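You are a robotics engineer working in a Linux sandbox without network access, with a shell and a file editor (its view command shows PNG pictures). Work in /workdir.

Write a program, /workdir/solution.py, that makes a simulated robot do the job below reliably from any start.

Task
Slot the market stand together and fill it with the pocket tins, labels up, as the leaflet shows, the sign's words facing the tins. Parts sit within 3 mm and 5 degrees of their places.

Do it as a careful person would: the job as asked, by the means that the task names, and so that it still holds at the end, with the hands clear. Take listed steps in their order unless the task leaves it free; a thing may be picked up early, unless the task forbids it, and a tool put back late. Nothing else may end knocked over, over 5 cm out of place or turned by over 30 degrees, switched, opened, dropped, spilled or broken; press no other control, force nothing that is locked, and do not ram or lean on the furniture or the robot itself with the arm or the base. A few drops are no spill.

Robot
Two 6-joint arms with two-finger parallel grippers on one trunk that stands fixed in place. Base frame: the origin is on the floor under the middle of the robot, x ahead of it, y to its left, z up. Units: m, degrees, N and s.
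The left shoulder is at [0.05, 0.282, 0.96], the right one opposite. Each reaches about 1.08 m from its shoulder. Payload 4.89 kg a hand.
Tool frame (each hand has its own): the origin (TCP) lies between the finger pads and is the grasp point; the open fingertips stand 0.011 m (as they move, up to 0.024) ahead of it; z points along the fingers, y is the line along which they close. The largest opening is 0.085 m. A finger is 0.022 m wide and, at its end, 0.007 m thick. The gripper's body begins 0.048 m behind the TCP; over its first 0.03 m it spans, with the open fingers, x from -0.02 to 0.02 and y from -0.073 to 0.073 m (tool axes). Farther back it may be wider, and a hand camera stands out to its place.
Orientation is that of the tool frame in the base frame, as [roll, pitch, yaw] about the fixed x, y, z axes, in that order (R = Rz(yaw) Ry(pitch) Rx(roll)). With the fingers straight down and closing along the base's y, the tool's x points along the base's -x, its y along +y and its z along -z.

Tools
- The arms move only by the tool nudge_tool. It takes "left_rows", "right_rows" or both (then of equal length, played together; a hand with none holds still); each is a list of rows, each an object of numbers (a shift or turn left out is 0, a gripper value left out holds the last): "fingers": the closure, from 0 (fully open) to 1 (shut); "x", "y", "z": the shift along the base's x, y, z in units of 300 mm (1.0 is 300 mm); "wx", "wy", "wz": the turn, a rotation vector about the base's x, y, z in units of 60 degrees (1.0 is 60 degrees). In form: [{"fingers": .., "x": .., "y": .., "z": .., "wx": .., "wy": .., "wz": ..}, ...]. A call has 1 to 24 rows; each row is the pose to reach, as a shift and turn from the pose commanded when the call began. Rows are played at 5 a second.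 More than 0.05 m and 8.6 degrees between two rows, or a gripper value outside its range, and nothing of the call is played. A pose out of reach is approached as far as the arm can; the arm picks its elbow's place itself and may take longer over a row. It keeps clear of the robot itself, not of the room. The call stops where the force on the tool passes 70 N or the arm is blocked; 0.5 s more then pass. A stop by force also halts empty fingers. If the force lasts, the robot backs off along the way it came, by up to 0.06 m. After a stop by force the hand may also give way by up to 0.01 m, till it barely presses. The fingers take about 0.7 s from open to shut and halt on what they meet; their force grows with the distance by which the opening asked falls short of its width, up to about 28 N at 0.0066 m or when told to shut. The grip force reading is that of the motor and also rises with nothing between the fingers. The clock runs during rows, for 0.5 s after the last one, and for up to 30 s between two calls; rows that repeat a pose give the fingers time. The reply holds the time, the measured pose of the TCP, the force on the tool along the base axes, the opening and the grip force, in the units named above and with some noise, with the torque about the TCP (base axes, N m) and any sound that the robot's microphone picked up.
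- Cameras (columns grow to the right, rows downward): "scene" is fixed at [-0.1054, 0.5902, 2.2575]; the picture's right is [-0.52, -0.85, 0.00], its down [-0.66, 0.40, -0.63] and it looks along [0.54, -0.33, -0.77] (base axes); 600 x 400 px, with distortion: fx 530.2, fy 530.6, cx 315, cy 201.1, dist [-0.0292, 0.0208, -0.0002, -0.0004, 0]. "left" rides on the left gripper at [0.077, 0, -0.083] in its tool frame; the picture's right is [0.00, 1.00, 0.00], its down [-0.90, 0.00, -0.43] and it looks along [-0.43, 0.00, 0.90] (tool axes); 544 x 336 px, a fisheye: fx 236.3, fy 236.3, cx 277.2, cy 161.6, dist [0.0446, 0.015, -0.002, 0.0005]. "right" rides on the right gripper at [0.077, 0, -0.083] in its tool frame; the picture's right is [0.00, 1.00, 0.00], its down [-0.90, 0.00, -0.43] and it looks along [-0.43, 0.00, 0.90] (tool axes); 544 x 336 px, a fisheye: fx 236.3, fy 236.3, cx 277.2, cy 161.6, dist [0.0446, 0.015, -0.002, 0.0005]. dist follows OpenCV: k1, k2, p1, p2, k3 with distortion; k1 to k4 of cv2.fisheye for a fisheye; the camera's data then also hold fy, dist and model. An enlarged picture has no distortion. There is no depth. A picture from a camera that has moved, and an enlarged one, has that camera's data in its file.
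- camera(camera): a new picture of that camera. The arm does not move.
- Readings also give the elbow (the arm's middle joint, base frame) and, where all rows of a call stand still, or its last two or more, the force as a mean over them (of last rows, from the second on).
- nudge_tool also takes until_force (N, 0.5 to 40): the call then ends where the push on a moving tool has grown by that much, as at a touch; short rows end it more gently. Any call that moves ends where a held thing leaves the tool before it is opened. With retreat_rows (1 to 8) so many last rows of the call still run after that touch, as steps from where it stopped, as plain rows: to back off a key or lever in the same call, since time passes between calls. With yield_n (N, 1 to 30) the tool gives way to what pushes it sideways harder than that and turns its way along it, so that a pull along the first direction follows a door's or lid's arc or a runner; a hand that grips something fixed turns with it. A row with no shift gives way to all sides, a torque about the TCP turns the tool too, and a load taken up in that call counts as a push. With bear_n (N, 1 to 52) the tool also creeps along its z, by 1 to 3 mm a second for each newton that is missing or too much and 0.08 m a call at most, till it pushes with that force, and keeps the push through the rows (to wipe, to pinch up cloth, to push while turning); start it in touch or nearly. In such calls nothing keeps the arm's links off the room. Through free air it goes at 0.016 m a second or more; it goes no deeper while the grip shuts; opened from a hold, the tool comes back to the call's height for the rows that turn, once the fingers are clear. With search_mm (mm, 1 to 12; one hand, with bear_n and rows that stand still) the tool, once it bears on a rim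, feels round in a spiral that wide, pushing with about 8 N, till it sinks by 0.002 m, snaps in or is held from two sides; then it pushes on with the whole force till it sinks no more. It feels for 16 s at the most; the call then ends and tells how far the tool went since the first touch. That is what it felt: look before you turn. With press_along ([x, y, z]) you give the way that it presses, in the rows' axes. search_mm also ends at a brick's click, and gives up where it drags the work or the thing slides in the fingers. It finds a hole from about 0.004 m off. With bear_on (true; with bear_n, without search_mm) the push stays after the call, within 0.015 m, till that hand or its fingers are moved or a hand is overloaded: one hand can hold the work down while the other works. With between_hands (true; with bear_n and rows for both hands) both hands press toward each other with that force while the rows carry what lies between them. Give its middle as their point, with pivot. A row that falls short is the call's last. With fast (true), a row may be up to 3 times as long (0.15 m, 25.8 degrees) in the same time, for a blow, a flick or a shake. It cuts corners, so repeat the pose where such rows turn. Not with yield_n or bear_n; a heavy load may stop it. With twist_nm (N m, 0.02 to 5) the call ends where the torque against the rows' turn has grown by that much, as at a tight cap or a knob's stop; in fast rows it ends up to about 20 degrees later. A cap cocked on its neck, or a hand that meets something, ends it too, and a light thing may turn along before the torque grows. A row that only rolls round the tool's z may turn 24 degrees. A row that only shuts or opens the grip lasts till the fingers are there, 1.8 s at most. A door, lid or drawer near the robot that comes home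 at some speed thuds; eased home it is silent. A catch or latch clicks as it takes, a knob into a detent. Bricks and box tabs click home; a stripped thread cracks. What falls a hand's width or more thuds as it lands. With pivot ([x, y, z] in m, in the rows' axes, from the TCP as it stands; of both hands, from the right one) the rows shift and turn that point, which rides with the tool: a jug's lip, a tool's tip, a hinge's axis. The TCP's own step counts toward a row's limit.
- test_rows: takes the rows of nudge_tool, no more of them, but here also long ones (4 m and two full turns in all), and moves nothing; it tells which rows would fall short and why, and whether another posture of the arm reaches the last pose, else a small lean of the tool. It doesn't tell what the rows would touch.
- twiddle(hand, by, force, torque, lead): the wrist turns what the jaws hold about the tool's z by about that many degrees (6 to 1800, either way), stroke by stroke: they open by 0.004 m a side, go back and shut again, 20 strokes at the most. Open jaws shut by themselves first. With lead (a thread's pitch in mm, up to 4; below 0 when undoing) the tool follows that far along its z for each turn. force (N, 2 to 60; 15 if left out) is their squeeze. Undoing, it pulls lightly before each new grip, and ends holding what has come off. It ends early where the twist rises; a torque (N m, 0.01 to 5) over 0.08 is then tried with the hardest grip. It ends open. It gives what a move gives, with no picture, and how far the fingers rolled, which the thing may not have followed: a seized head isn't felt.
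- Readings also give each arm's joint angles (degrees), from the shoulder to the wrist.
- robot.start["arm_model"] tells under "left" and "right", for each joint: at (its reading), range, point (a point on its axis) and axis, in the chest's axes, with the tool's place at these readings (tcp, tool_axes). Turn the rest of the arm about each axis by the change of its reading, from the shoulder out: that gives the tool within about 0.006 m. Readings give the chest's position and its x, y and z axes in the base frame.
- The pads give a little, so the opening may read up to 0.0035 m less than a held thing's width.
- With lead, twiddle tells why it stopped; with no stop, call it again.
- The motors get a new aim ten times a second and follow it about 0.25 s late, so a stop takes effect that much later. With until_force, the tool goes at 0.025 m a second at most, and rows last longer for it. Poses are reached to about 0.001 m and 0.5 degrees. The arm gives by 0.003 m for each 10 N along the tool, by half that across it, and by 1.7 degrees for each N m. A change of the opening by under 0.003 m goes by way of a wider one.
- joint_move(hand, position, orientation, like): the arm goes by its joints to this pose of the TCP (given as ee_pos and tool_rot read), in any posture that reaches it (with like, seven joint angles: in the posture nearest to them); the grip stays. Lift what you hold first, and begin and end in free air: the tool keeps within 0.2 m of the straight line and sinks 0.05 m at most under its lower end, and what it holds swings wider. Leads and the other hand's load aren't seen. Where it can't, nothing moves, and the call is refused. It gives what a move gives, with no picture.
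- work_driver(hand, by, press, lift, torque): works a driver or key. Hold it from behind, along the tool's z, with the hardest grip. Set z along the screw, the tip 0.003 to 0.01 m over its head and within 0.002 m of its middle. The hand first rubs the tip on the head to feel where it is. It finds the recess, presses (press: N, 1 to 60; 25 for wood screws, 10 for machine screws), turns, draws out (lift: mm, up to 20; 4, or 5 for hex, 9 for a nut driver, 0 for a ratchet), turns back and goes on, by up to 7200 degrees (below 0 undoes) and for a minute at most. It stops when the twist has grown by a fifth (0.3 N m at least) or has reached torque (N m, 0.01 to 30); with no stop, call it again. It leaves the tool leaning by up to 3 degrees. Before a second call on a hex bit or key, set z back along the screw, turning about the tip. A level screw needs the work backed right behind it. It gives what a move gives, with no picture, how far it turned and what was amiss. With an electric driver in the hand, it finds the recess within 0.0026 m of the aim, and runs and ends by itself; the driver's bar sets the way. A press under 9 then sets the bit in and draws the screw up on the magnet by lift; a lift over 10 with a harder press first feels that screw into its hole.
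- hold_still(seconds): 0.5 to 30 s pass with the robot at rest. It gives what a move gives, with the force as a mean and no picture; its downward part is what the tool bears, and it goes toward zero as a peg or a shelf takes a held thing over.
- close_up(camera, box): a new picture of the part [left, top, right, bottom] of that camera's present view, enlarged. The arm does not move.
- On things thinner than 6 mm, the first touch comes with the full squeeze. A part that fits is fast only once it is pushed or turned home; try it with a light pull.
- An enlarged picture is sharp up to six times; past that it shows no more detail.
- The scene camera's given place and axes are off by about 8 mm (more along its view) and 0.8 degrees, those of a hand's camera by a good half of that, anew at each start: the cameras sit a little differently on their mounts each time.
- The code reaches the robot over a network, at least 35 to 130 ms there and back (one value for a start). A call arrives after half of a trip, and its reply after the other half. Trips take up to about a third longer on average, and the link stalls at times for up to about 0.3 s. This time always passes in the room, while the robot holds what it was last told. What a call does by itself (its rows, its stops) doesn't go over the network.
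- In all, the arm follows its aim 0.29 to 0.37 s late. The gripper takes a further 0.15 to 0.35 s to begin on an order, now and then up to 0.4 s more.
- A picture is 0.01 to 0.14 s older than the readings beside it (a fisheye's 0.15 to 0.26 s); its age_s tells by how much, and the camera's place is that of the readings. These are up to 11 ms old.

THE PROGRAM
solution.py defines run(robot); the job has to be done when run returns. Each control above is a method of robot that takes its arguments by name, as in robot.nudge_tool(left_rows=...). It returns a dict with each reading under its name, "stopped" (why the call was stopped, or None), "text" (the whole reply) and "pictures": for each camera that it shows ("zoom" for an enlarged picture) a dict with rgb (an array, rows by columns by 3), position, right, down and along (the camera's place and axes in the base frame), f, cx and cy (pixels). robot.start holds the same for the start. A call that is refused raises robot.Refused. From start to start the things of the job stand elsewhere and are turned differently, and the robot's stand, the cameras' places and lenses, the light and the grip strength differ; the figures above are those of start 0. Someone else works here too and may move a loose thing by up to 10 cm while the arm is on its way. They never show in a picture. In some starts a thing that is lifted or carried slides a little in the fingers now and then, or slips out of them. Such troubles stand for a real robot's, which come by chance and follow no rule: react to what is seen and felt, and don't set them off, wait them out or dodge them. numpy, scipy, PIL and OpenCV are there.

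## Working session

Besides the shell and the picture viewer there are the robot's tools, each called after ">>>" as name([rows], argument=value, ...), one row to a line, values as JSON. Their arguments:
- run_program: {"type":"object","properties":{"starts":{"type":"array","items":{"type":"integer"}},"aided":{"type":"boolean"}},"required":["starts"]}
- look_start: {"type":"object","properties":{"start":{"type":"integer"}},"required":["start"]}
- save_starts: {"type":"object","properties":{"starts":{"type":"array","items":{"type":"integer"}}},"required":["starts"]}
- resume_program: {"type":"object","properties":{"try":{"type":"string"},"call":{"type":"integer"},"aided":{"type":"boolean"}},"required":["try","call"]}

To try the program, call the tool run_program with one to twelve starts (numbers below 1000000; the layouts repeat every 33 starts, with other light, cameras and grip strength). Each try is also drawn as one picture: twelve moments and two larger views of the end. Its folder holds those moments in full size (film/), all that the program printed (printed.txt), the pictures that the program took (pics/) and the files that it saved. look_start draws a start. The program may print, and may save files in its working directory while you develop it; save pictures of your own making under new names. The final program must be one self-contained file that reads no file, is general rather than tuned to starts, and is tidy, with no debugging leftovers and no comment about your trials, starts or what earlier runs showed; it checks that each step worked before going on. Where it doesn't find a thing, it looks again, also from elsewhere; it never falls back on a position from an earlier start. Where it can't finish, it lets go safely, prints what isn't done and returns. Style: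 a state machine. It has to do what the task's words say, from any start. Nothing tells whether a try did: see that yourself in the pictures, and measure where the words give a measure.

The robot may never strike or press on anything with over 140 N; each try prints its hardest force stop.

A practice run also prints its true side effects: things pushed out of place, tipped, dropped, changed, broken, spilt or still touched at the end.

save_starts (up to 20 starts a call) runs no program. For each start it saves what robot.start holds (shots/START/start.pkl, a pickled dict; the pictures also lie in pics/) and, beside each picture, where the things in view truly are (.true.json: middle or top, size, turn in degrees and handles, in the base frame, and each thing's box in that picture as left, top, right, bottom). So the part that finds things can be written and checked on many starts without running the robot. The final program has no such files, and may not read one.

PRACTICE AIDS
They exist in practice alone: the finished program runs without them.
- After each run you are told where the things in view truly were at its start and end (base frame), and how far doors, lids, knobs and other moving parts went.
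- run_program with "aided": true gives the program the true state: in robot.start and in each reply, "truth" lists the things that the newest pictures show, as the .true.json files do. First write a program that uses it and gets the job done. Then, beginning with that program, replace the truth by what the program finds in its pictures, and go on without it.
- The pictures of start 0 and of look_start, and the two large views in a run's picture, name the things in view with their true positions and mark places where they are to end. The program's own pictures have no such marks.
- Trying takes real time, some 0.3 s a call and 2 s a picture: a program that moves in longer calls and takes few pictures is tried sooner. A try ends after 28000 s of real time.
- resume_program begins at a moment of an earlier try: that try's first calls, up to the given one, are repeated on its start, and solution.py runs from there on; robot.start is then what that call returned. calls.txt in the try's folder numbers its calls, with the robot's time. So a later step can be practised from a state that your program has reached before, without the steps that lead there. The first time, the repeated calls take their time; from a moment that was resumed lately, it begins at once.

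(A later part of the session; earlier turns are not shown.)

>>> run_program(starts=[312,313,314,315,316,317,318,319,320,321,322,323])

```text
start 312: the program ran to its end; ended at 704 s after 308 calls; force stops 0; side effects: none; picture: runs/033_start312/film.png
truly, at the start (base frame, m): stand plinth middle [0.888, -0.048, 0.751], turned -90.0 degrees; stepped side middle [0.887, -0.418, 0.825], turned -90.0 degrees; stepped side middle [0.887, -0.47, 0.825], turned -90.0 degrees; tin shelf middle [0.867, 0.357, 0.762], turned 8.0 degrees; calendula pocket tin middle [0.79, -0.229, 0.758], turned -51.0 degrees; calendula pocket tin middle [0.719, -0.165, 0.749], turned 175.0 degrees; calendula pocket tin middle [0.87, -0.284, 0.758], turned -152.0 degrees; tin shelf middle [0.878, 0.28, 0.762], turned 8.0 degrees; comfrey pocket tin middle [0.712, -0.263, 0.749], turned -109.0 degrees; comfrey pocket tin middle [0.883, -0.36, 0.758], turned 47.0 degrees; comfrey pocket tin middle [0.72, -0.349, 0.749], turned 106.0 degrees; tin shelf middle [0.89, 0.203, 0.762], turned 8.0 degrees; lavender pocket tin middle [0.718, -0.05, 0.749], turned 132.0 degrees; lavender pocket tin middle [0.783, -0.31, 0.758], turned -93.0 degrees; lavender pocket tin middle [0.963, -0.36, 0.758], turned -176.0 degrees; green sign middle [0.9, 0.134, 0.78], turned 8.0 degrees
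truly, at the end (base frame, m): stand plinth middle [0.888, -0.048, 0.751], turned -90.0 degrees; stepped side middle [0.894, 0.05, 0.824], turned -90.0 degrees; stepped side middle [0.895, -0.146, 0.824], turned -90.0 degrees; tin shelf middle [0.824, -0.048, 0.787], turned -90.0 degrees; calendula pocket tin middle [0.824, -0.048, 0.797], turned -36.0 degrees; calendula pocket tin middle [0.825, 0.012, 0.797], turned 175.0 degrees; calendula pocket tin middle [0.824, -0.108, 0.797], turned -152.0 degrees; tin shelf middle [0.881, -0.048, 0.817], turned -90.0 degrees; comfrey pocket tin middle [0.882, 0.012, 0.827], turned -94.0 degrees; comfrey pocket tin middle [0.881, -0.109, 0.827], turned 62.0 degrees; comfrey pocket tin middle [0.881, -0.048, 0.827], turned 133.0 degrees; tin shelf middle [0.939, -0.049, 0.847], turned 90.0 degrees; lavender pocket tin middle [0.94, -0.048, 0.857], turned 132.0 degrees; lavender pocket tin middle [0.939, 0.012, 0.857], turned -78.0 degrees; lavender pocket tin middle [0.939, -0.109, 0.857], turned -160.0 degrees; green sign middle [0.982, -0.049, 0.899], turned -90.0 degrees
The stand is assembled and filled.
308 704s cpu 121 s

start 313: the program ran to its end; ended at 739 s after 329 calls; force stops 0; side effects: none; picture: runs/033_start313/film.png
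truly, at the start (base frame, m): stand plinth middle [0.838, -0.048, 0.751], turned -90.0 degrees; stepped side middle [0.837, -0.418, 0.825], turned -90.0 degrees; stepped side middle [0.837, -0.47, 0.825], turned -90.0 degrees; tin shelf middle [0.818, 0.361, 0.762], turned 4.0 degrees; calendula pocket tin middle [0.797, -0.199, 0.756], turned 79.0 degrees; calendula pocket tin middle [1.007, -0.357, 0.749], turned -177.0 degrees; calendula pocket tin middle [0.77, -0.279, 0.758], turned -119.0 degrees; tin shelf middle [0.823, 0.283, 0.762], turned 4.0 degrees; comfrey pocket tin middle [0.655, -0.038, 0.749], turned -8.0 degrees; comfrey pocket tin middle [0.674, -0.141, 0.749], turned -123.0 degrees; comfrey pocket tin middle [0.913, -0.3, 0.758], turned 84.0 degrees; tin shelf middle [0.828, 0.205, 0.762], turned 4.0 degrees; lavender pocket tin middle [0.664, -0.247, 0.749], turned -63.0 degrees; lavender pocket tin middle [0.668, -0.384, 0.749], turned 2.0 degrees; lavender pocket tin middle [0.913, -0.36, 0.758], turned -176.0 degrees; green sign middle [0.832, 0.136, 0.78], turned 4.0 degrees
truly, at the end (base frame, m): stand plinth middle [0.838, -0.048, 0.751], turned -90.0 degrees; stepped side middle [0.845, 0.05, 0.824], turned -90.0 degrees; stepped side middle [0.844, -0.146, 0.824], turned -90.0 degrees; tin shelf middle [0.773, -0.048, 0.787], turned -90.0 degrees; calendula pocket tin middle [0.772, -0.048, 0.797], turned 21.0 degrees; calendula pocket tin middle [0.772, -0.109, 0.797], turned -162.0 degrees; calendula pocket tin middle [0.772, 0.011, 0.797], turned -104.0 degrees; tin shelf middle [0.832, -0.048, 0.817], turned -90.0 degrees; comfrey pocket tin middle [0.831, -0.048, 0.827], turned -12.0 degrees; comfrey pocket tin middle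 [0.832, 0.012, 0.827], turned -123.0 degrees; comfrey pocket tin middle [0.832, -0.108, 0.827], turned 54.0 degrees; tin shelf middle [0.89, -0.048, 0.847], turned -90.0 degrees; lavender pocket tin middle [0.889, 0.012, 0.857], turned -48.0 degrees; lavender pocket tin middle [0.89, -0.048, 0.857], turned 32.0 degrees; lavender pocket tin middle [0.889, -0.109, 0.857], turned -176.0 degrees; green sign middle [0.931, -0.049, 0.899], turned -90.0 degrees
The stand is assembled and filled.
329 739s cpu 135 s

start 314: the program ran to its end; ended at 707 s after 325 calls; force stops 0; side effects: none; picture: runs/033_start314/film.png
truly, at the start (base frame, m): stand plinth middle [0.665, -0.52, 0.751], turned -135.0 degrees; stepped side middle [0.402, -0.781, 0.825], turned -135.0 degrees; stepped side middle [0.366, -0.818, 0.825], turned -135.0 degrees; tin shelf middle [0.928, -0.21, 0.762], turned -42.0 degrees; calendula pocket tin middle [0.483, -0.695, 0.758], turned -135.0 degrees; calendula pocket tin middle [0.293, -0.625, 0.749], turned 165.0 degrees; calendula pocket tin middle [0.465, -0.576, 0.758], turned 30.0 degrees; tin shelf middle [0.876, -0.268, 0.762], turned -42.0 degrees; comfrey pocket tin middle [0.487, -0.441, 0.749], turned -72.0 degrees; comfrey pocket tin middle [0.356, -0.564, 0.749], turned 101.0 degrees; comfrey pocket tin middle [0.383, -0.686, 0.758], turned -61.0 degrees; tin shelf middle [0.824, -0.326, 0.762], turned -42.0 degrees; lavender pocket tin middle [0.525, -0.653, 0.758], turned 65.0 degrees; lavender pocket tin middle [0.594, -0.363, 0.749], turned -122.0 degrees; lavender pocket tin middle [0.497, -0.794, 0.758], turned 139.0 degrees; green sign middle [0.778, -0.379, 0.78], turned -42.0 degrees
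truly, at the end (base frame, m): stand plinth middle [0.665, -0.52, 0.751], turned -135.0 degrees; stepped side middle [0.739, -0.457, 0.824], turned -135.0 degrees; stepped side middle [0.601, -0.595, 0.824], turned -135.0 degrees; tin shelf middle [0.62, -0.475, 0.787], turned -135.0 degrees; calendula pocket tin middle [0.664, -0.432, 0.797], turned -150.0 degrees; calendula pocket tin middle [0.577, -0.516, 0.797], turned -15.0 degrees; calendula pocket tin middle [0.619, -0.474, 0.797], turned 30.0 degrees; tin shelf middle [0.661, -0.517, 0.817], turned 45.0 degrees; comfrey pocket tin middle [0.704, -0.474, 0.827], turned -87.0 degrees; comfrey pocket tin middle [0.619, -0.558, 0.827], turned -95.0 degrees; comfrey pocket tin middle [0.66, -0.517, 0.827], turned -31.0 degrees; tin shelf middle [0.702, -0.558, 0.847], turned 45.0 degrees; lavender pocket tin middle [0.66, -0.6, 0.857], turned 50.0 degrees; lavender pocket tin middle [0.702, -0.558, 0.857], turned -137.0 degrees; lavender pocket tin middle [0.745, -0.517, 0.857], turned 169.0 degrees; green sign middle [0.732, -0.587, 0.899], turned -135.0 degrees
The stand is assembled and filled.
325 707s cpu 109 s

start 315: the program ran to its end; ended at 715 s after 317 calls; force stops 0; side effects: none; picture: runs/033_start315/film.png
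truly, at the start (base frame, m): stand plinth middle [0.838, 0.002, 0.751], turned -90.0 degrees; stepped side middle [0.837, -0.368, 0.825], turned -90.0 degrees; stepped side middle [0.837, -0.42, 0.825], turned -90.0 degrees; tin shelf middle [0.833, 0.411, 0.762], turned -7.0 degrees; calendula pocket tin middle [0.833, -0.25, 0.758], turned -90.0 degrees; calendula pocket tin middle [0.662, -0.288, 0.749], turned -156.0 degrees; calendula pocket tin middle [0.913, -0.19, 0.758], turned -16.0 degrees; tin shelf middle [0.824, 0.333, 0.762], turned -7.0 degrees; comfrey pocket tin middle [0.664, 0.104, 0.749], turned -67.0 degrees; comfrey pocket tin middle [0.655, -0.385, 0.749], turned 97.0 degrees; comfrey pocket tin middle [0.659, -0.143, 0.749], turned 67.0 degrees; tin shelf middle [0.814, 0.256, 0.762], turned -7.0 degrees; lavender pocket tin middle [0.782, -0.174, 0.758], turned -18.0 degrees; lavender pocket tin middle [0.76, -0.294, 0.758], turned 160.0 degrees; lavender pocket tin middle [0.913, -0.31, 0.758], turned -176.0 degrees; green sign middle [0.806, 0.186, 0.78], turned -7.0 degrees
truly, at the end (base frame, m): stand plinth middle [0.838, 0.002, 0.751], turned -90.0 degrees; stepped side middle [0.845, 0.1, 0.824], turned -90.0 degrees; stepped side middle [0.844, -0.096, 0.824], turned -90.0 degrees; tin shelf middle [0.774, 0.002, 0.787], turned -90.0 degrees; calendula pocket tin middle [0.774, 0.002, 0.797], turned -75.0 degrees; calendula pocket tin middle [0.774, 0.062, 0.797], turned -141.0 degrees; calendula pocket tin middle [0.774, -0.059, 0.797], turned -31.0 degrees; tin shelf middle [0.831, 0.002, 0.817], turned -90.0 degrees; comfrey pocket tin middle [0.831, -0.059, 0.827], turned -68.0 degrees; comfrey pocket tin middle [0.831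, 0.062, 0.827], turned 128.0 degrees; comfrey pocket tin middle [0.831, 0.003, 0.827], turned 67.0 degrees; tin shelf middle [0.89, 0.002, 0.847], turned -90.0 degrees; lavender pocket tin middle [0.89, 0.001, 0.857], turned -3.0 degrees; lavender pocket tin middle [0.89, 0.061, 0.857], turned 175.0 degrees; lavender pocket tin middle [0.89, -0.06, 0.857], turned -176.0 degrees; green sign middle [0.931, 0.001, 0.899], turned -90.0 degrees
The stand is assembled and filled.
317 715s cpu 113 s

start 316: the program ran to its end; ended at 825 s after 360 calls; force stops 0; side effects: none; picture: runs/033_start316/film.png
truly, at the start (base frame, m): stand plinth middle [0.838, 0.002, 0.751], turned -90.0 degrees; stepped side middle [0.837, -0.368, 0.825], turned -90.0 degrees; stepped side middle [0.837, -0.42, 0.825], turned -90.0 degrees; tin shelf middle [0.808, 0.394, 0.762], turned 4.0 degrees; calendula pocket tin middle [0.783, -0.314, 0.758], turned 178.0 degrees; calendula pocket tin middle [0.691, -0.37, 0.756], turned -28.0 degrees; calendula pocket tin middle [0.913, -0.19, 0.758], turned -16.0 degrees; tin shelf middle [0.813, 0.316, 0.762], turned 4.0 degrees; comfrey pocket tin middle [0.753, -0.19, 0.758], turned 10.0 degrees; comfrey pocket tin middle [0.67, -0.154, 0.749], turned -38.0 degrees; comfrey pocket tin middle [0.913, -0.25, 0.758], turned 84.0 degrees; tin shelf middle [0.818, 0.238, 0.762], turned 4.0 degrees; lavender pocket tin middle [0.817, -0.179, 0.758], turned 79.0 degrees; lavender pocket tin middle [0.673, 0.003, 0.749], turned 147.0 degrees; lavender pocket tin middle [0.652, -0.225, 0.749], turned -32.0 degrees; green sign middle [0.822, 0.168, 0.78], turned 4.0 degrees
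truly, at the end (base frame, m): stand plinth middle [0.838, 0.002, 0.751], turned -90.0 degrees; stepped side middle [0.845, 0.1, 0.824], turned -90.0 degrees; stepped side middle [0.845, -0.096, 0.824], turned -90.0 degrees; tin shelf middle [0.774, 0.002, 0.787], turned -90.0 degrees; calendula pocket tin middle [0.774, 0.003, 0.797], turned -152.0 degrees; calendula pocket tin middle [0.773, 0.063, 0.797], turned 4.0 degrees; calendula pocket tin middle [0.775, -0.058, 0.797], turned -31.0 degrees; tin shelf middle [0.832, 0.002, 0.817], turned -90.0 degrees; comfrey pocket tin middle [0.832, 0.001, 0.827], turned 24.0 degrees; comfrey pocket tin middle [0.831, 0.061, 0.827], turned -38.0 degrees; comfrey pocket tin middle [0.832, -0.058, 0.827], turned 99.0 degrees; tin shelf middle [0.89, 0.002, 0.847], turned -90.0 degrees; lavender pocket tin middle [0.89, -0.058, 0.857], turned 49.0 degrees; lavender pocket tin middle [0.891, 0.062, 0.857], turned 177.0 degrees; lavender pocket tin middle [0.89, 0.003, 0.857], turned -15.0 degrees; green sign middle [0.932, 0.001, 0.899], turned -90.0 degrees
The stand is assembled and filled.
360 825s cpu 171 s

start 317: the program ran to its end; ended at 699 s after 322 calls; force stops 0; side effects: none; picture: runs/033_start317/film.png
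truly, at the start (base frame, m): stand plinth middle [0.838, -0.048, 0.751], turned -90.0 degrees; stepped side middle [0.837, -0.418, 0.825], turned -90.0 degrees; stepped side middle [0.837, -0.47, 0.825], turned -90.0 degrees; tin shelf middle [0.82, 0.348, 0.762], turned 3.0 degrees; calendula pocket tin middle [0.833, -0.3, 0.758], turned -90.0 degrees; calendula pocket tin middle [0.649, -0.329, 0.749], turned 176.0 degrees; calendula pocket tin middle [0.913, -0.24, 0.758], turned -16.0 degrees; tin shelf middle [0.825, 0.27, 0.762], turned 3.0 degrees; comfrey pocket tin middle [0.658, 0.029, 0.749], turned 117.0 degrees; comfrey pocket tin middle [0.648, -0.162, 0.749], turned 179.0 degrees; comfrey pocket tin middle [0.913, -0.3, 0.758], turned 84.0 degrees; tin shelf middle [0.829, 0.192, 0.762], turned 3.0 degrees; lavender pocket tin middle [0.817, -0.218, 0.758], turned 61.0 degrees; lavender pocket tin middle [0.653, -0.235, 0.749], turned -135.0 degrees; lavender pocket tin middle [0.742, -0.322, 0.758], turned 121.0 degrees; green sign middle [0.832, 0.122, 0.78], turned 3.0 degrees
truly, at the end (base frame, m): stand plinth middle [0.838, -0.048, 0.751], turned -90.0 degrees; stepped side middle [0.845, 0.05, 0.824], turned -90.0 degrees; stepped side middle [0.845, -0.146, 0.824], turned -90.0 degrees; tin shelf middle [0.774, -0.048, 0.787], turned -90.0 degrees; calendula pocket tin middle [0.775, -0.048, 0.797], turned -75.0 degrees; calendula pocket tin middle [0.774, 0.012, 0.797], turned -157.0 degrees; calendula pocket tin middle [0.774, -0.109, 0.797], turned -46.0 degrees; tin shelf middle [0.832, -0.048, 0.817], turned -90.0 degrees; comfrey pocket tin middle [0.832, -0.048, 0.827], turned 116.0 degrees; comfrey pocket tin middle [0.832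, 0.012, 0.827], turned 179.0 degrees; comfrey pocket tin middle [0.832, -0.107, 0.827], turned 84.0 degrees; tin shelf middle [0.891, -0.048, 0.847], turned -90.0 degrees; lavender pocket tin middle [0.892, -0.108, 0.857], turned 1.0 degrees; lavender pocket tin middle [0.891, 0.012, 0.857], turned -121.0 degrees; lavender pocket tin middle [0.89, -0.048, 0.857], turned 136.0 degrees; green sign middle [0.932, -0.049, 0.899], turned -90.0 degrees
The stand is assembled and filled.
322 699s cpu 116 s

start 318: the program ran to its end; ended at 717 s after 325 calls; force stops 0; side effects: none; picture: runs/033_start318/film.png
truly, at the start (base frame, m): stand plinth middle [0.838, -0.048, 0.751], turned -90.0 degrees; stepped side middle [0.837, -0.418, 0.825], turned -90.0 degrees; stepped side middle [0.837, -0.47, 0.825], turned -90.0 degrees; tin shelf middle [0.82, 0.34, 0.762], turned -4.0 degrees; calendula pocket tin middle [0.825, -0.273, 0.758], turned -168.0 degrees; calendula pocket tin middle [0.646, -0.085, 0.749], turned -37.0 degrees; calendula pocket tin middle [0.913, -0.24, 0.758], turned -16.0 degrees; tin shelf middle [0.814, 0.262, 0.762], turned -4.0 degrees; comfrey pocket tin middle [0.677, -0.169, 0.749], turned -9.0 degrees; comfrey pocket tin middle [0.643, -0.328, 0.749], turned -25.0 degrees; comfrey pocket tin middle [0.913, -0.3, 0.758], turned 84.0 degrees; tin shelf middle [0.809, 0.184, 0.762], turned -4.0 degrees; lavender pocket tin middle [1.014, -0.32, 0.749], turned 35.0 degrees; lavender pocket tin middle [0.745, -0.211, 0.758], turned -172.0 degrees; lavender pocket tin middle [0.747, -0.292, 0.758], turned 57.0 degrees; green sign middle [0.804, 0.114, 0.78], turned -4.0 degrees
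truly, at the end (base frame, m): stand plinth middle [0.838, -0.048, 0.751], turned -90.0 degrees; stepped side middle [0.845, 0.05, 0.824], turned -90.0 degrees; stepped side middle [0.845, -0.146, 0.824], turned -90.0 degrees; tin shelf middle [0.774, -0.048, 0.787], turned -90.0 degrees; calendula pocket tin middle [0.774, -0.046, 0.797], turned -153.0 degrees; calendula pocket tin middle [0.773, 0.013, 0.797], turned -37.0 degrees; calendula pocket tin middle [0.774, -0.107, 0.797], turned -46.0 degrees; tin shelf middle [0.832, -0.048, 0.817], turned -90.0 degrees; comfrey pocket tin middle [0.832, 0.011, 0.827], turned 6.0 degrees; comfrey pocket tin middle [0.832, -0.048, 0.827], turned -10.0 degrees; comfrey pocket tin middle [0.832, -0.107, 0.827], turned 99.0 degrees; tin shelf middle [0.891, -0.048, 0.847], turned -90.0 degrees; lavender pocket tin middle [0.889, -0.108, 0.857], turned 50.0 degrees; lavender pocket tin middle [0.89, -0.048, 0.857], turned 173.0 degrees; lavender pocket tin middle [0.891, 0.013, 0.857], turned 72.0 degrees; green sign middle [0.933, -0.049, 0.899], turned -90.0 degrees
The stand is assembled and filled.
325 718s cpu 113 s

start 319: the program ran to its end; ended at 978 s after 397 calls; force stops 0; side effects: none; picture: runs/033_start319/film.png
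truly, at the start (base frame, m): stand plinth middle [0.838, 0.002, 0.751], turned -90.0 degrees; stepped side middle [0.837, -0.368, 0.825], turned -90.0 degrees; stepped side middle [0.837, -0.42, 0.825], turned -90.0 degrees; tin shelf middle [0.828, 0.41, 0.762], turned 4.0 degrees; calendula pocket tin middle [0.655, -0.3, 0.749], turned 90.0 degrees; calendula pocket tin middle [0.841, -0.475, 0.749], turned 40.0 degrees; calendula pocket tin middle [0.913, -0.19, 0.758], turned -16.0 degrees; tin shelf middle [0.834, 0.332, 0.762], turned 4.0 degrees; comfrey pocket tin middle [0.662, -0.209, 0.749], turned -70.0 degrees; comfrey pocket tin middle [0.65, -0.135, 0.749], turned 31.0 degrees; comfrey pocket tin middle [0.913, -0.25, 0.758], turned 84.0 degrees; tin shelf middle [0.839, 0.254, 0.762], turned 4.0 degrees; lavender pocket tin middle [0.654, 0.049, 0.749], turned -123.0 degrees; lavender pocket tin middle [0.747, -0.181, 0.758], turned 2.0 degrees; lavender pocket tin middle [0.759, -0.313, 0.758], turned -100.0 degrees; green sign middle [0.844, 0.184, 0.78], turned 4.0 degrees
truly, at the end (base frame, m): stand plinth middle [0.838, 0.002, 0.751], turned -90.0 degrees; stepped side middle [0.846, 0.099, 0.824], turned -90.0 degrees; stepped side middle [0.846, -0.097, 0.824], turned -90.0 degrees; tin shelf middle [0.774, 0.001, 0.787], turned -90.0 degrees; calendula pocket tin middle [0.773, 0.061, 0.797], turned 105.0 degrees; calendula pocket tin middle [0.774, -0.059, 0.797], turned 129.0 degrees; calendula pocket tin middle [0.775, 0.001, 0.797], turned -31.0 degrees; tin shelf middle [0.832, 0.001, 0.817], turned -90.0 degrees; comfrey pocket tin middle [0.831, 0.06, 0.827], turned -54.0 degrees; comfrey pocket tin middle [0.832, 0.002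, 0.827], turned 31.0 degrees; comfrey pocket tin middle [0.831, -0.059, 0.827], turned 99.0 degrees; tin shelf middle [0.891, 0.001, 0.847], turned 90.0 degrees; lavender pocket tin middle [0.891, 0.06, 0.857], turned -94.0 degrees; lavender pocket tin middle [0.89, -0.06, 0.857], turned -12.0 degrees; lavender pocket tin middle [0.889, 0.001, 0.857], turned -87.0 degrees; green sign middle [0.933, 0.003, 0.899], turned -90.0 degrees
The stand is assembled and filled.
397 978s cpu 294 s

start 320: the program ran to its end; ended at 743 s after 317 calls; force stops 0; side effects: none; picture: runs/033_start320/film.png
truly, at the start (base frame, m): stand plinth middle [0.838, 0.002, 0.751], turned -90.0 degrees; stepped side middle [0.837, -0.368, 0.825], turned -90.0 degrees; stepped side middle [0.837, -0.42, 0.825], turned -90.0 degrees; tin shelf middle [0.823, 0.408, 0.762], turned -5.0 degrees; calendula pocket tin middle [0.736, -0.165, 0.758], turned -24.0 degrees; calendula pocket tin middle [0.644, -0.185, 0.749], turned 4.0 degrees; calendula pocket tin middle [0.666, -0.019, 0.749], turned 128.0 degrees; tin shelf middle [0.816, 0.33, 0.762], turned -5.0 degrees; comfrey pocket tin middle [0.739, -0.298, 0.758], turned 111.0 degrees; comfrey pocket tin middle [0.744, -0.508, 0.749], turned -175.0 degrees; comfrey pocket tin middle [0.913, -0.25, 0.758], turned 84.0 degrees; tin shelf middle [0.809, 0.252, 0.762], turned -5.0 degrees; lavender pocket tin middle [0.817, -0.231, 0.758], turned 159.0 degrees; lavender pocket tin middle [0.652, -0.359, 0.749], turned 21.0 degrees; lavender pocket tin middle [0.913, -0.31, 0.758], turned -176.0 degrees; green sign middle [0.803, 0.183, 0.78], turned -5.0 degrees
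truly, at the end (base frame, m): stand plinth middle [0.838, 0.002, 0.751], turned -90.0 degrees; stepped side middle [0.846, 0.1, 0.824], turned -90.0 degrees; stepped side middle [0.845, -0.096, 0.824], turned -90.0 degrees; tin shelf middle [0.775, 0.002, 0.787], turned -90.0 degrees; calendula pocket tin middle [0.775, -0.058, 0.797], turned -24.0 degrees; calendula pocket tin middle [0.774, 0.002, 0.797], turned 20.0 degrees; calendula pocket tin middle [0.775, 0.062, 0.797], turned 128.0 degrees; tin shelf middle [0.833, 0.002, 0.817], turned -90.0 degrees; comfrey pocket tin middle [0.833, 0.062, 0.827], turned 125.0 degrees; comfrey pocket tin middle [0.833, -0.058, 0.827], turned -55.0 degrees; comfrey pocket tin middle [0.833, 0.002, 0.827], turned 69.0 degrees; tin shelf middle [0.891, 0.002, 0.847], turned -90.0 degrees; lavender pocket tin middle [0.891, 0.001, 0.857], turned 174.0 degrees; lavender pocket tin middle [0.891, 0.061, 0.857], turned 81.0 degrees; lavender pocket tin middle [0.891, -0.059, 0.857], turned -176.0 degrees; green sign middle [0.933, 0.001, 0.899], turned -90.0 degrees
The stand is assembled and filled.
317 743s cpu 138 s

start 321: the program ran to its end; ended at 717 s after 313 calls; force stops 0; side effects: none; picture: runs/033_start321/film.png
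truly, at the start (base frame, m): stand plinth middle [0.888, 0.002, 0.751], turned -90.0 degrees; stepped side middle [0.887, -0.368, 0.825], turned -90.0 degrees; stepped side middle [0.887, -0.42, 0.825], turned -90.0 degrees; tin shelf middle [0.853, 0.401, 0.762], turned 7.0 degrees; calendula pocket tin middle [0.883, -0.25, 0.758], turned -90.0 degrees; calendula pocket tin middle [0.702, -0.373, 0.749], turned 78.0 degrees; calendula pocket tin middle [0.963, -0.19, 0.758], turned -16.0 degrees; tin shelf middle [0.862, 0.323, 0.762], turned 7.0 degrees; comfrey pocket tin middle [0.85, -0.179, 0.758], turned -89.0 degrees; comfrey pocket tin middle [0.805, -0.27, 0.758], turned 50.0 degrees; comfrey pocket tin middle [0.963, -0.25, 0.758], turned 84.0 degrees; tin shelf middle [0.871, 0.246, 0.762], turned 7.0 degrees; lavender pocket tin middle [0.741, -0.216, 0.756], turned 90.0 degrees; lavender pocket tin middle [0.693, -0.142, 0.749], turned -51.0 degrees; lavender pocket tin middle [0.963, -0.31, 0.758], turned -176.0 degrees; green sign middle [0.879, 0.176, 0.78], turned 7.0 degrees
truly, at the end (base frame, m): stand plinth middle [0.888, 0.002, 0.751], turned -90.0 degrees; stepped side middle [0.896, 0.1, 0.824], turned -90.0 degrees; stepped side middle [0.896, -0.096, 0.824], turned -90.0 degrees; tin shelf middle [0.824, 0.002, 0.787], turned -90.0 degrees; calendula pocket tin middle [0.824, 0.002, 0.797], turned -75.0 degrees; calendula pocket tin middle [0.825, 0.062, 0.797], turned 108.0 degrees; calendula pocket tin middle [0.823, -0.058, 0.797], turned -31.0 degrees; tin shelf middle [0.883, 0.002, 0.817], turned -90.0 degrees; comfrey pocket tin middle [0.882, 0.061, 0.827], turned -72.0 degrees; comfrey pocket tin middle [0.883, -0.058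, 0.827], turned 65.0 degrees; comfrey pocket tin middle [0.882, 0.001, 0.827], turned 69.0 degrees; tin shelf middle [0.941, 0.003, 0.847], turned -90.0 degrees; lavender pocket tin middle [0.941, 0.002, 0.857], turned 105.0 degrees; lavender pocket tin middle [0.941, 0.061, 0.857], turned -51.0 degrees; lavender pocket tin middle [0.941, -0.058, 0.857], turned -161.0 degrees; green sign middle [0.983, 0.001, 0.899], turned -90.0 degrees
The stand is assembled and filled.
313 717s cpu 139 s

start 322: the program ran to its end; ended at 755 s after 358 calls; force stops 0; side effects: none; picture: runs/033_start322/film.png
truly, at the start (base frame, m): stand plinth middle [0.838, 0.002, 0.751], turned -90.0 degrees; stepped side middle [0.837, -0.368, 0.825], turned -90.0 degrees; stepped side middle [0.837, -0.42, 0.825], turned -90.0 degrees; tin shelf middle [0.834, 0.409, 0.762], turned -4.0 degrees; calendula pocket tin middle [0.813, -0.236, 0.758], turned -11.0 degrees; calendula pocket tin middle [0.648, 0.027, 0.749], turned -54.0 degrees; calendula pocket tin middle [0.913, -0.19, 0.758], turned -16.0 degrees; tin shelf middle [0.829, 0.331, 0.762], turned -4.0 degrees; comfrey pocket tin middle [0.753, -0.19, 0.758], turned 10.0 degrees; comfrey pocket tin middle [0.69, -0.339, 0.756], turned -119.0 degrees; comfrey pocket tin middle [0.913, -0.25, 0.758], turned 84.0 degrees; tin shelf middle [0.824, 0.254, 0.762], turned -4.0 degrees; lavender pocket tin middle [0.661, -0.27, 0.749], turned 168.0 degrees; lavender pocket tin middle [0.775, -0.315, 0.758], turned -2.0 degrees; lavender pocket tin middle [0.667, -0.134, 0.749], turned -100.0 degrees; green sign middle [0.819, 0.184, 0.78], turned -4.0 degrees
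truly, at the end (base frame, m): stand plinth middle [0.838, 0.002, 0.751], turned -90.0 degrees; stepped side middle [0.845, 0.1, 0.824], turned -90.0 degrees; stepped side middle [0.844, -0.096, 0.824], turned -90.0 degrees; tin shelf middle [0.773, 0.002, 0.787], turned -90.0 degrees; calendula pocket tin middle [0.772, 0.002, 0.797], turned 3.0 degrees; calendula pocket tin middle [0.773, 0.062, 0.797], turned -54.0 degrees; calendula pocket tin middle [0.774, -0.06, 0.797], turned -31.0 degrees; tin shelf middle [0.832, 0.001, 0.817], turned -90.0 degrees; comfrey pocket tin middle [0.832, 0.001, 0.827], turned 24.0 degrees; comfrey pocket tin middle [0.832, 0.062, 0.827], turned -105.0 degrees; comfrey pocket tin middle [0.832, -0.06, 0.827], turned 99.0 degrees; tin shelf middle [0.89, 0.001, 0.847], turned -90.0 degrees; lavender pocket tin middle [0.891, 0.061, 0.857], turned -177.0 degrees; lavender pocket tin middle [0.891, -0.059, 0.857], turned -41.0 degrees; lavender pocket tin middle [0.89, 0.002, 0.857], turned -100.0 degrees; green sign middle [0.932, 0.001, 0.899], turned -90.0 degrees
The stand is assembled and filled.
358 755s cpu 138 s

start 323: the program ran to its end; ended at 747 s after 325 calls; force stops 0; side effects: none; picture: runs/033_start323/film.png
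truly, at the start (base frame, m): stand plinth middle [0.838, 0.002, 0.751], turned -90.0 degrees; stepped side middle [0.837, -0.368, 0.825], turned -90.0 degrees; stepped side middle [0.837, -0.42, 0.825], turned -90.0 degrees; tin shelf middle [0.84, 0.394, 0.762], turned -2.0 degrees; calendula pocket tin middle [0.645, -0.28, 0.749], turned -146.0 degrees; calendula pocket tin middle [0.652, -0.355, 0.749], turned 41.0 degrees; calendula pocket tin middle [0.913, -0.19, 0.758], turned -16.0 degrees; tin shelf middle [0.837, 0.316, 0.762], turned -2.0 degrees; comfrey pocket tin middle [0.651, -0.053, 0.749], turned 39.0 degrees; comfrey pocket tin middle [0.822, -0.191, 0.758], turned 155.0 degrees; comfrey pocket tin middle [0.913, -0.25, 0.758], turned 84.0 degrees; tin shelf middle [0.834, 0.238, 0.762], turned -2.0 degrees; lavender pocket tin middle [0.663, -0.142, 0.749], turned 105.0 degrees; lavender pocket tin middle [0.765, -0.261, 0.758], turned -156.0 degrees; lavender pocket tin middle [1.013, -0.263, 0.749], turned -22.0 degrees; green sign middle [0.831, 0.168, 0.78], turned -2.0 degrees
truly, at the end (base frame, m): stand plinth middle [0.838, 0.002, 0.751], turned -90.0 degrees; stepped side middle [0.845, 0.1, 0.824], turned -90.0 degrees; stepped side middle [0.845, -0.096, 0.824], turned -90.0 degrees; tin shelf middle [0.774, 0.002, 0.787], turned -90.0 degrees; calendula pocket tin middle [0.774, 0.062, 0.797], turned -131.0 degrees; calendula pocket tin middle [0.774, 0.002, 0.797], turned 71.0 degrees; calendula pocket tin middle [0.774, -0.057, 0.797], turned -31.0 degrees; tin shelf middle [0.832, 0.002, 0.817], turned -90.0 degrees; comfrey pocket tin middle [0.832, 0.062, 0.827], turned 39.0 degrees; comfrey pocket tin middle [0.833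, 0.001, 0.827], turned 170.0 degrees; comfrey pocket tin middle [0.832, -0.058, 0.827], turned 98.0 degrees; tin shelf middle [0.891, 0.001, 0.847], turned -90.0 degrees; lavender pocket tin middle [0.891, 0.062, 0.857], turned 107.0 degrees; lavender pocket tin middle [0.89, 0.001, 0.857], turned -141.0 degrees; lavender pocket tin middle [0.89, -0.059, 0.857], turned -8.0 degrees; green sign middle [0.932, 0.001, 0.899], turned -90.0 degrees
The stand is assembled and filled.
325 747s cpu 128 s
```

```bash
cd /workdir && python3 sm.py 033 | head -150
```

```text
033_start312 pecks 111111111111111 {'CHOOSE': 17} 308 704s cpu 121 s
     102 238s in hand [ 0.2 0.2 -2.8] [ 0. -1. -0.4] [88.] 139 pad left 0.8
033_start313 pecks 0111111611111111 {'CHOOSE': 17, 'ALIGN': 17} 329 739s cpu 135 s
     43 110s in hand [ -0.5 0.3 -30.2] [-0.4 0.3 -0.5] [94. 76.] 373 pad right 0.3
     158 376s in hand [ 1.3 -0. -8.6] [0. 0.5 0. ] [59.] 33 pad right 0.5
     170 395s in hand [ 0.3 -0. -8. ] [-0. 1.4 0. ] [55.] 31 pad right 0.6
033_start314 pecks 111111111111111 {'SEARCH': 1, 'RECOVER': 1, 'CHOOSE': 18} 325 707s cpu 109 s
     71 179s HALTED stopped in row 7 (right hand): the held thing left the tool; the commanded pose is now the measured one
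033_start315 pecks 111111111111111 {'CHOOSE': 17} 317 715s cpu 113 s
033_start316 pecks 11101011111111111 {'SEARCH': 2, 'RECOVER': 2, 'CHOOSE': 19} 360 825s cpu 171 s
     102 250s HALTED stopped in row 8 (left hand): the held thing left the tool; the commanded pose is now the measured one
     137 322s HALTED stopped in row 21 (left hand): the held thing left the tool; the commanded pose is now the measured one
     293 669s in hand [ 0.2 0. -4.6] [ 0.1 -0.4 -0. ] [98.] 54 pad right -0.4
033_start317 pecks 111111111111111 {'SEARCH': 1, 'CHOOSE': 18} 322 699s cpu 116 s
033_start318 pecks 111111111111111 {'CHOOSE': 17} 325 718s cpu 113 s
     43 109s in hand [-0.5 -1.4 2.7] [ 0. -0.7 0.2] [89. 84.] 347 pad right -1.4
     65 158s in hand [-0.7 0. 2.6] [-0.2 -0.5 0.3] [93. 80.] 347 pad right -1.3
033_start319 pecks 01110111111111111 {'SEARCH': 2, 'RECOVER': 2, 'CHOOSE': 20} 397 978s cpu 294 s
     38 95s HALTED stopped in row 8 (right hand): the held thing left the tool; the commanded pose is now the measured one
     134 312s HALTED stopped in row 15 (left hand): the held thing left the tool; the commanded pose is now the measured one
     324 814s in hand [ 1.5 -0. -5.5] [-0. -0.8 0. ] [93.] 51 pad right -0.5
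033_start320 pecks 111111111111111 {'SEARCH': 1, 'CHOOSE': 18} 317 743s cpu 138 s
     316 738s review right side [ 0.4 0.7 -0.3] [ 0.2 -0.4 0.4] [56. 66.] 201 True
033_start321 pecks 111111111111111 {'CHOOSE': 17} 313 717s cpu 139 s
033_start322 pecks 01111111111111011 {'SEARCH': 1, 'RECOVER': 1, 'CHOOSE': 18, 'ALIGN': 16} 358 755s cpu 138 s
     43 108s in hand [ -0.5 -0.9 -22.9] [-0.1 0.6 0. ] [88. 82.] 363 pad right -0.9
     110 254s in hand [-0. 0.1 -3.4] [-0. -0.5 -0.6] [96.] 149 pad left 1.5
     294 608s SOUND ['heard: thud']
     294 608s HALTED stopped in row 14 (right hand): the held thing left the tool; the commanded pose is now the measured one
033_start323 pecks 211111111111111 {'CHOOSE': 17, 'ALIGN': 16} 325 747s cpu 128 s
     52 134s in hand [ 2.8 -0.4 -1.8] [-0.3 -3.7 -0.1] [91. 82.] 369 pad right -0.8
```

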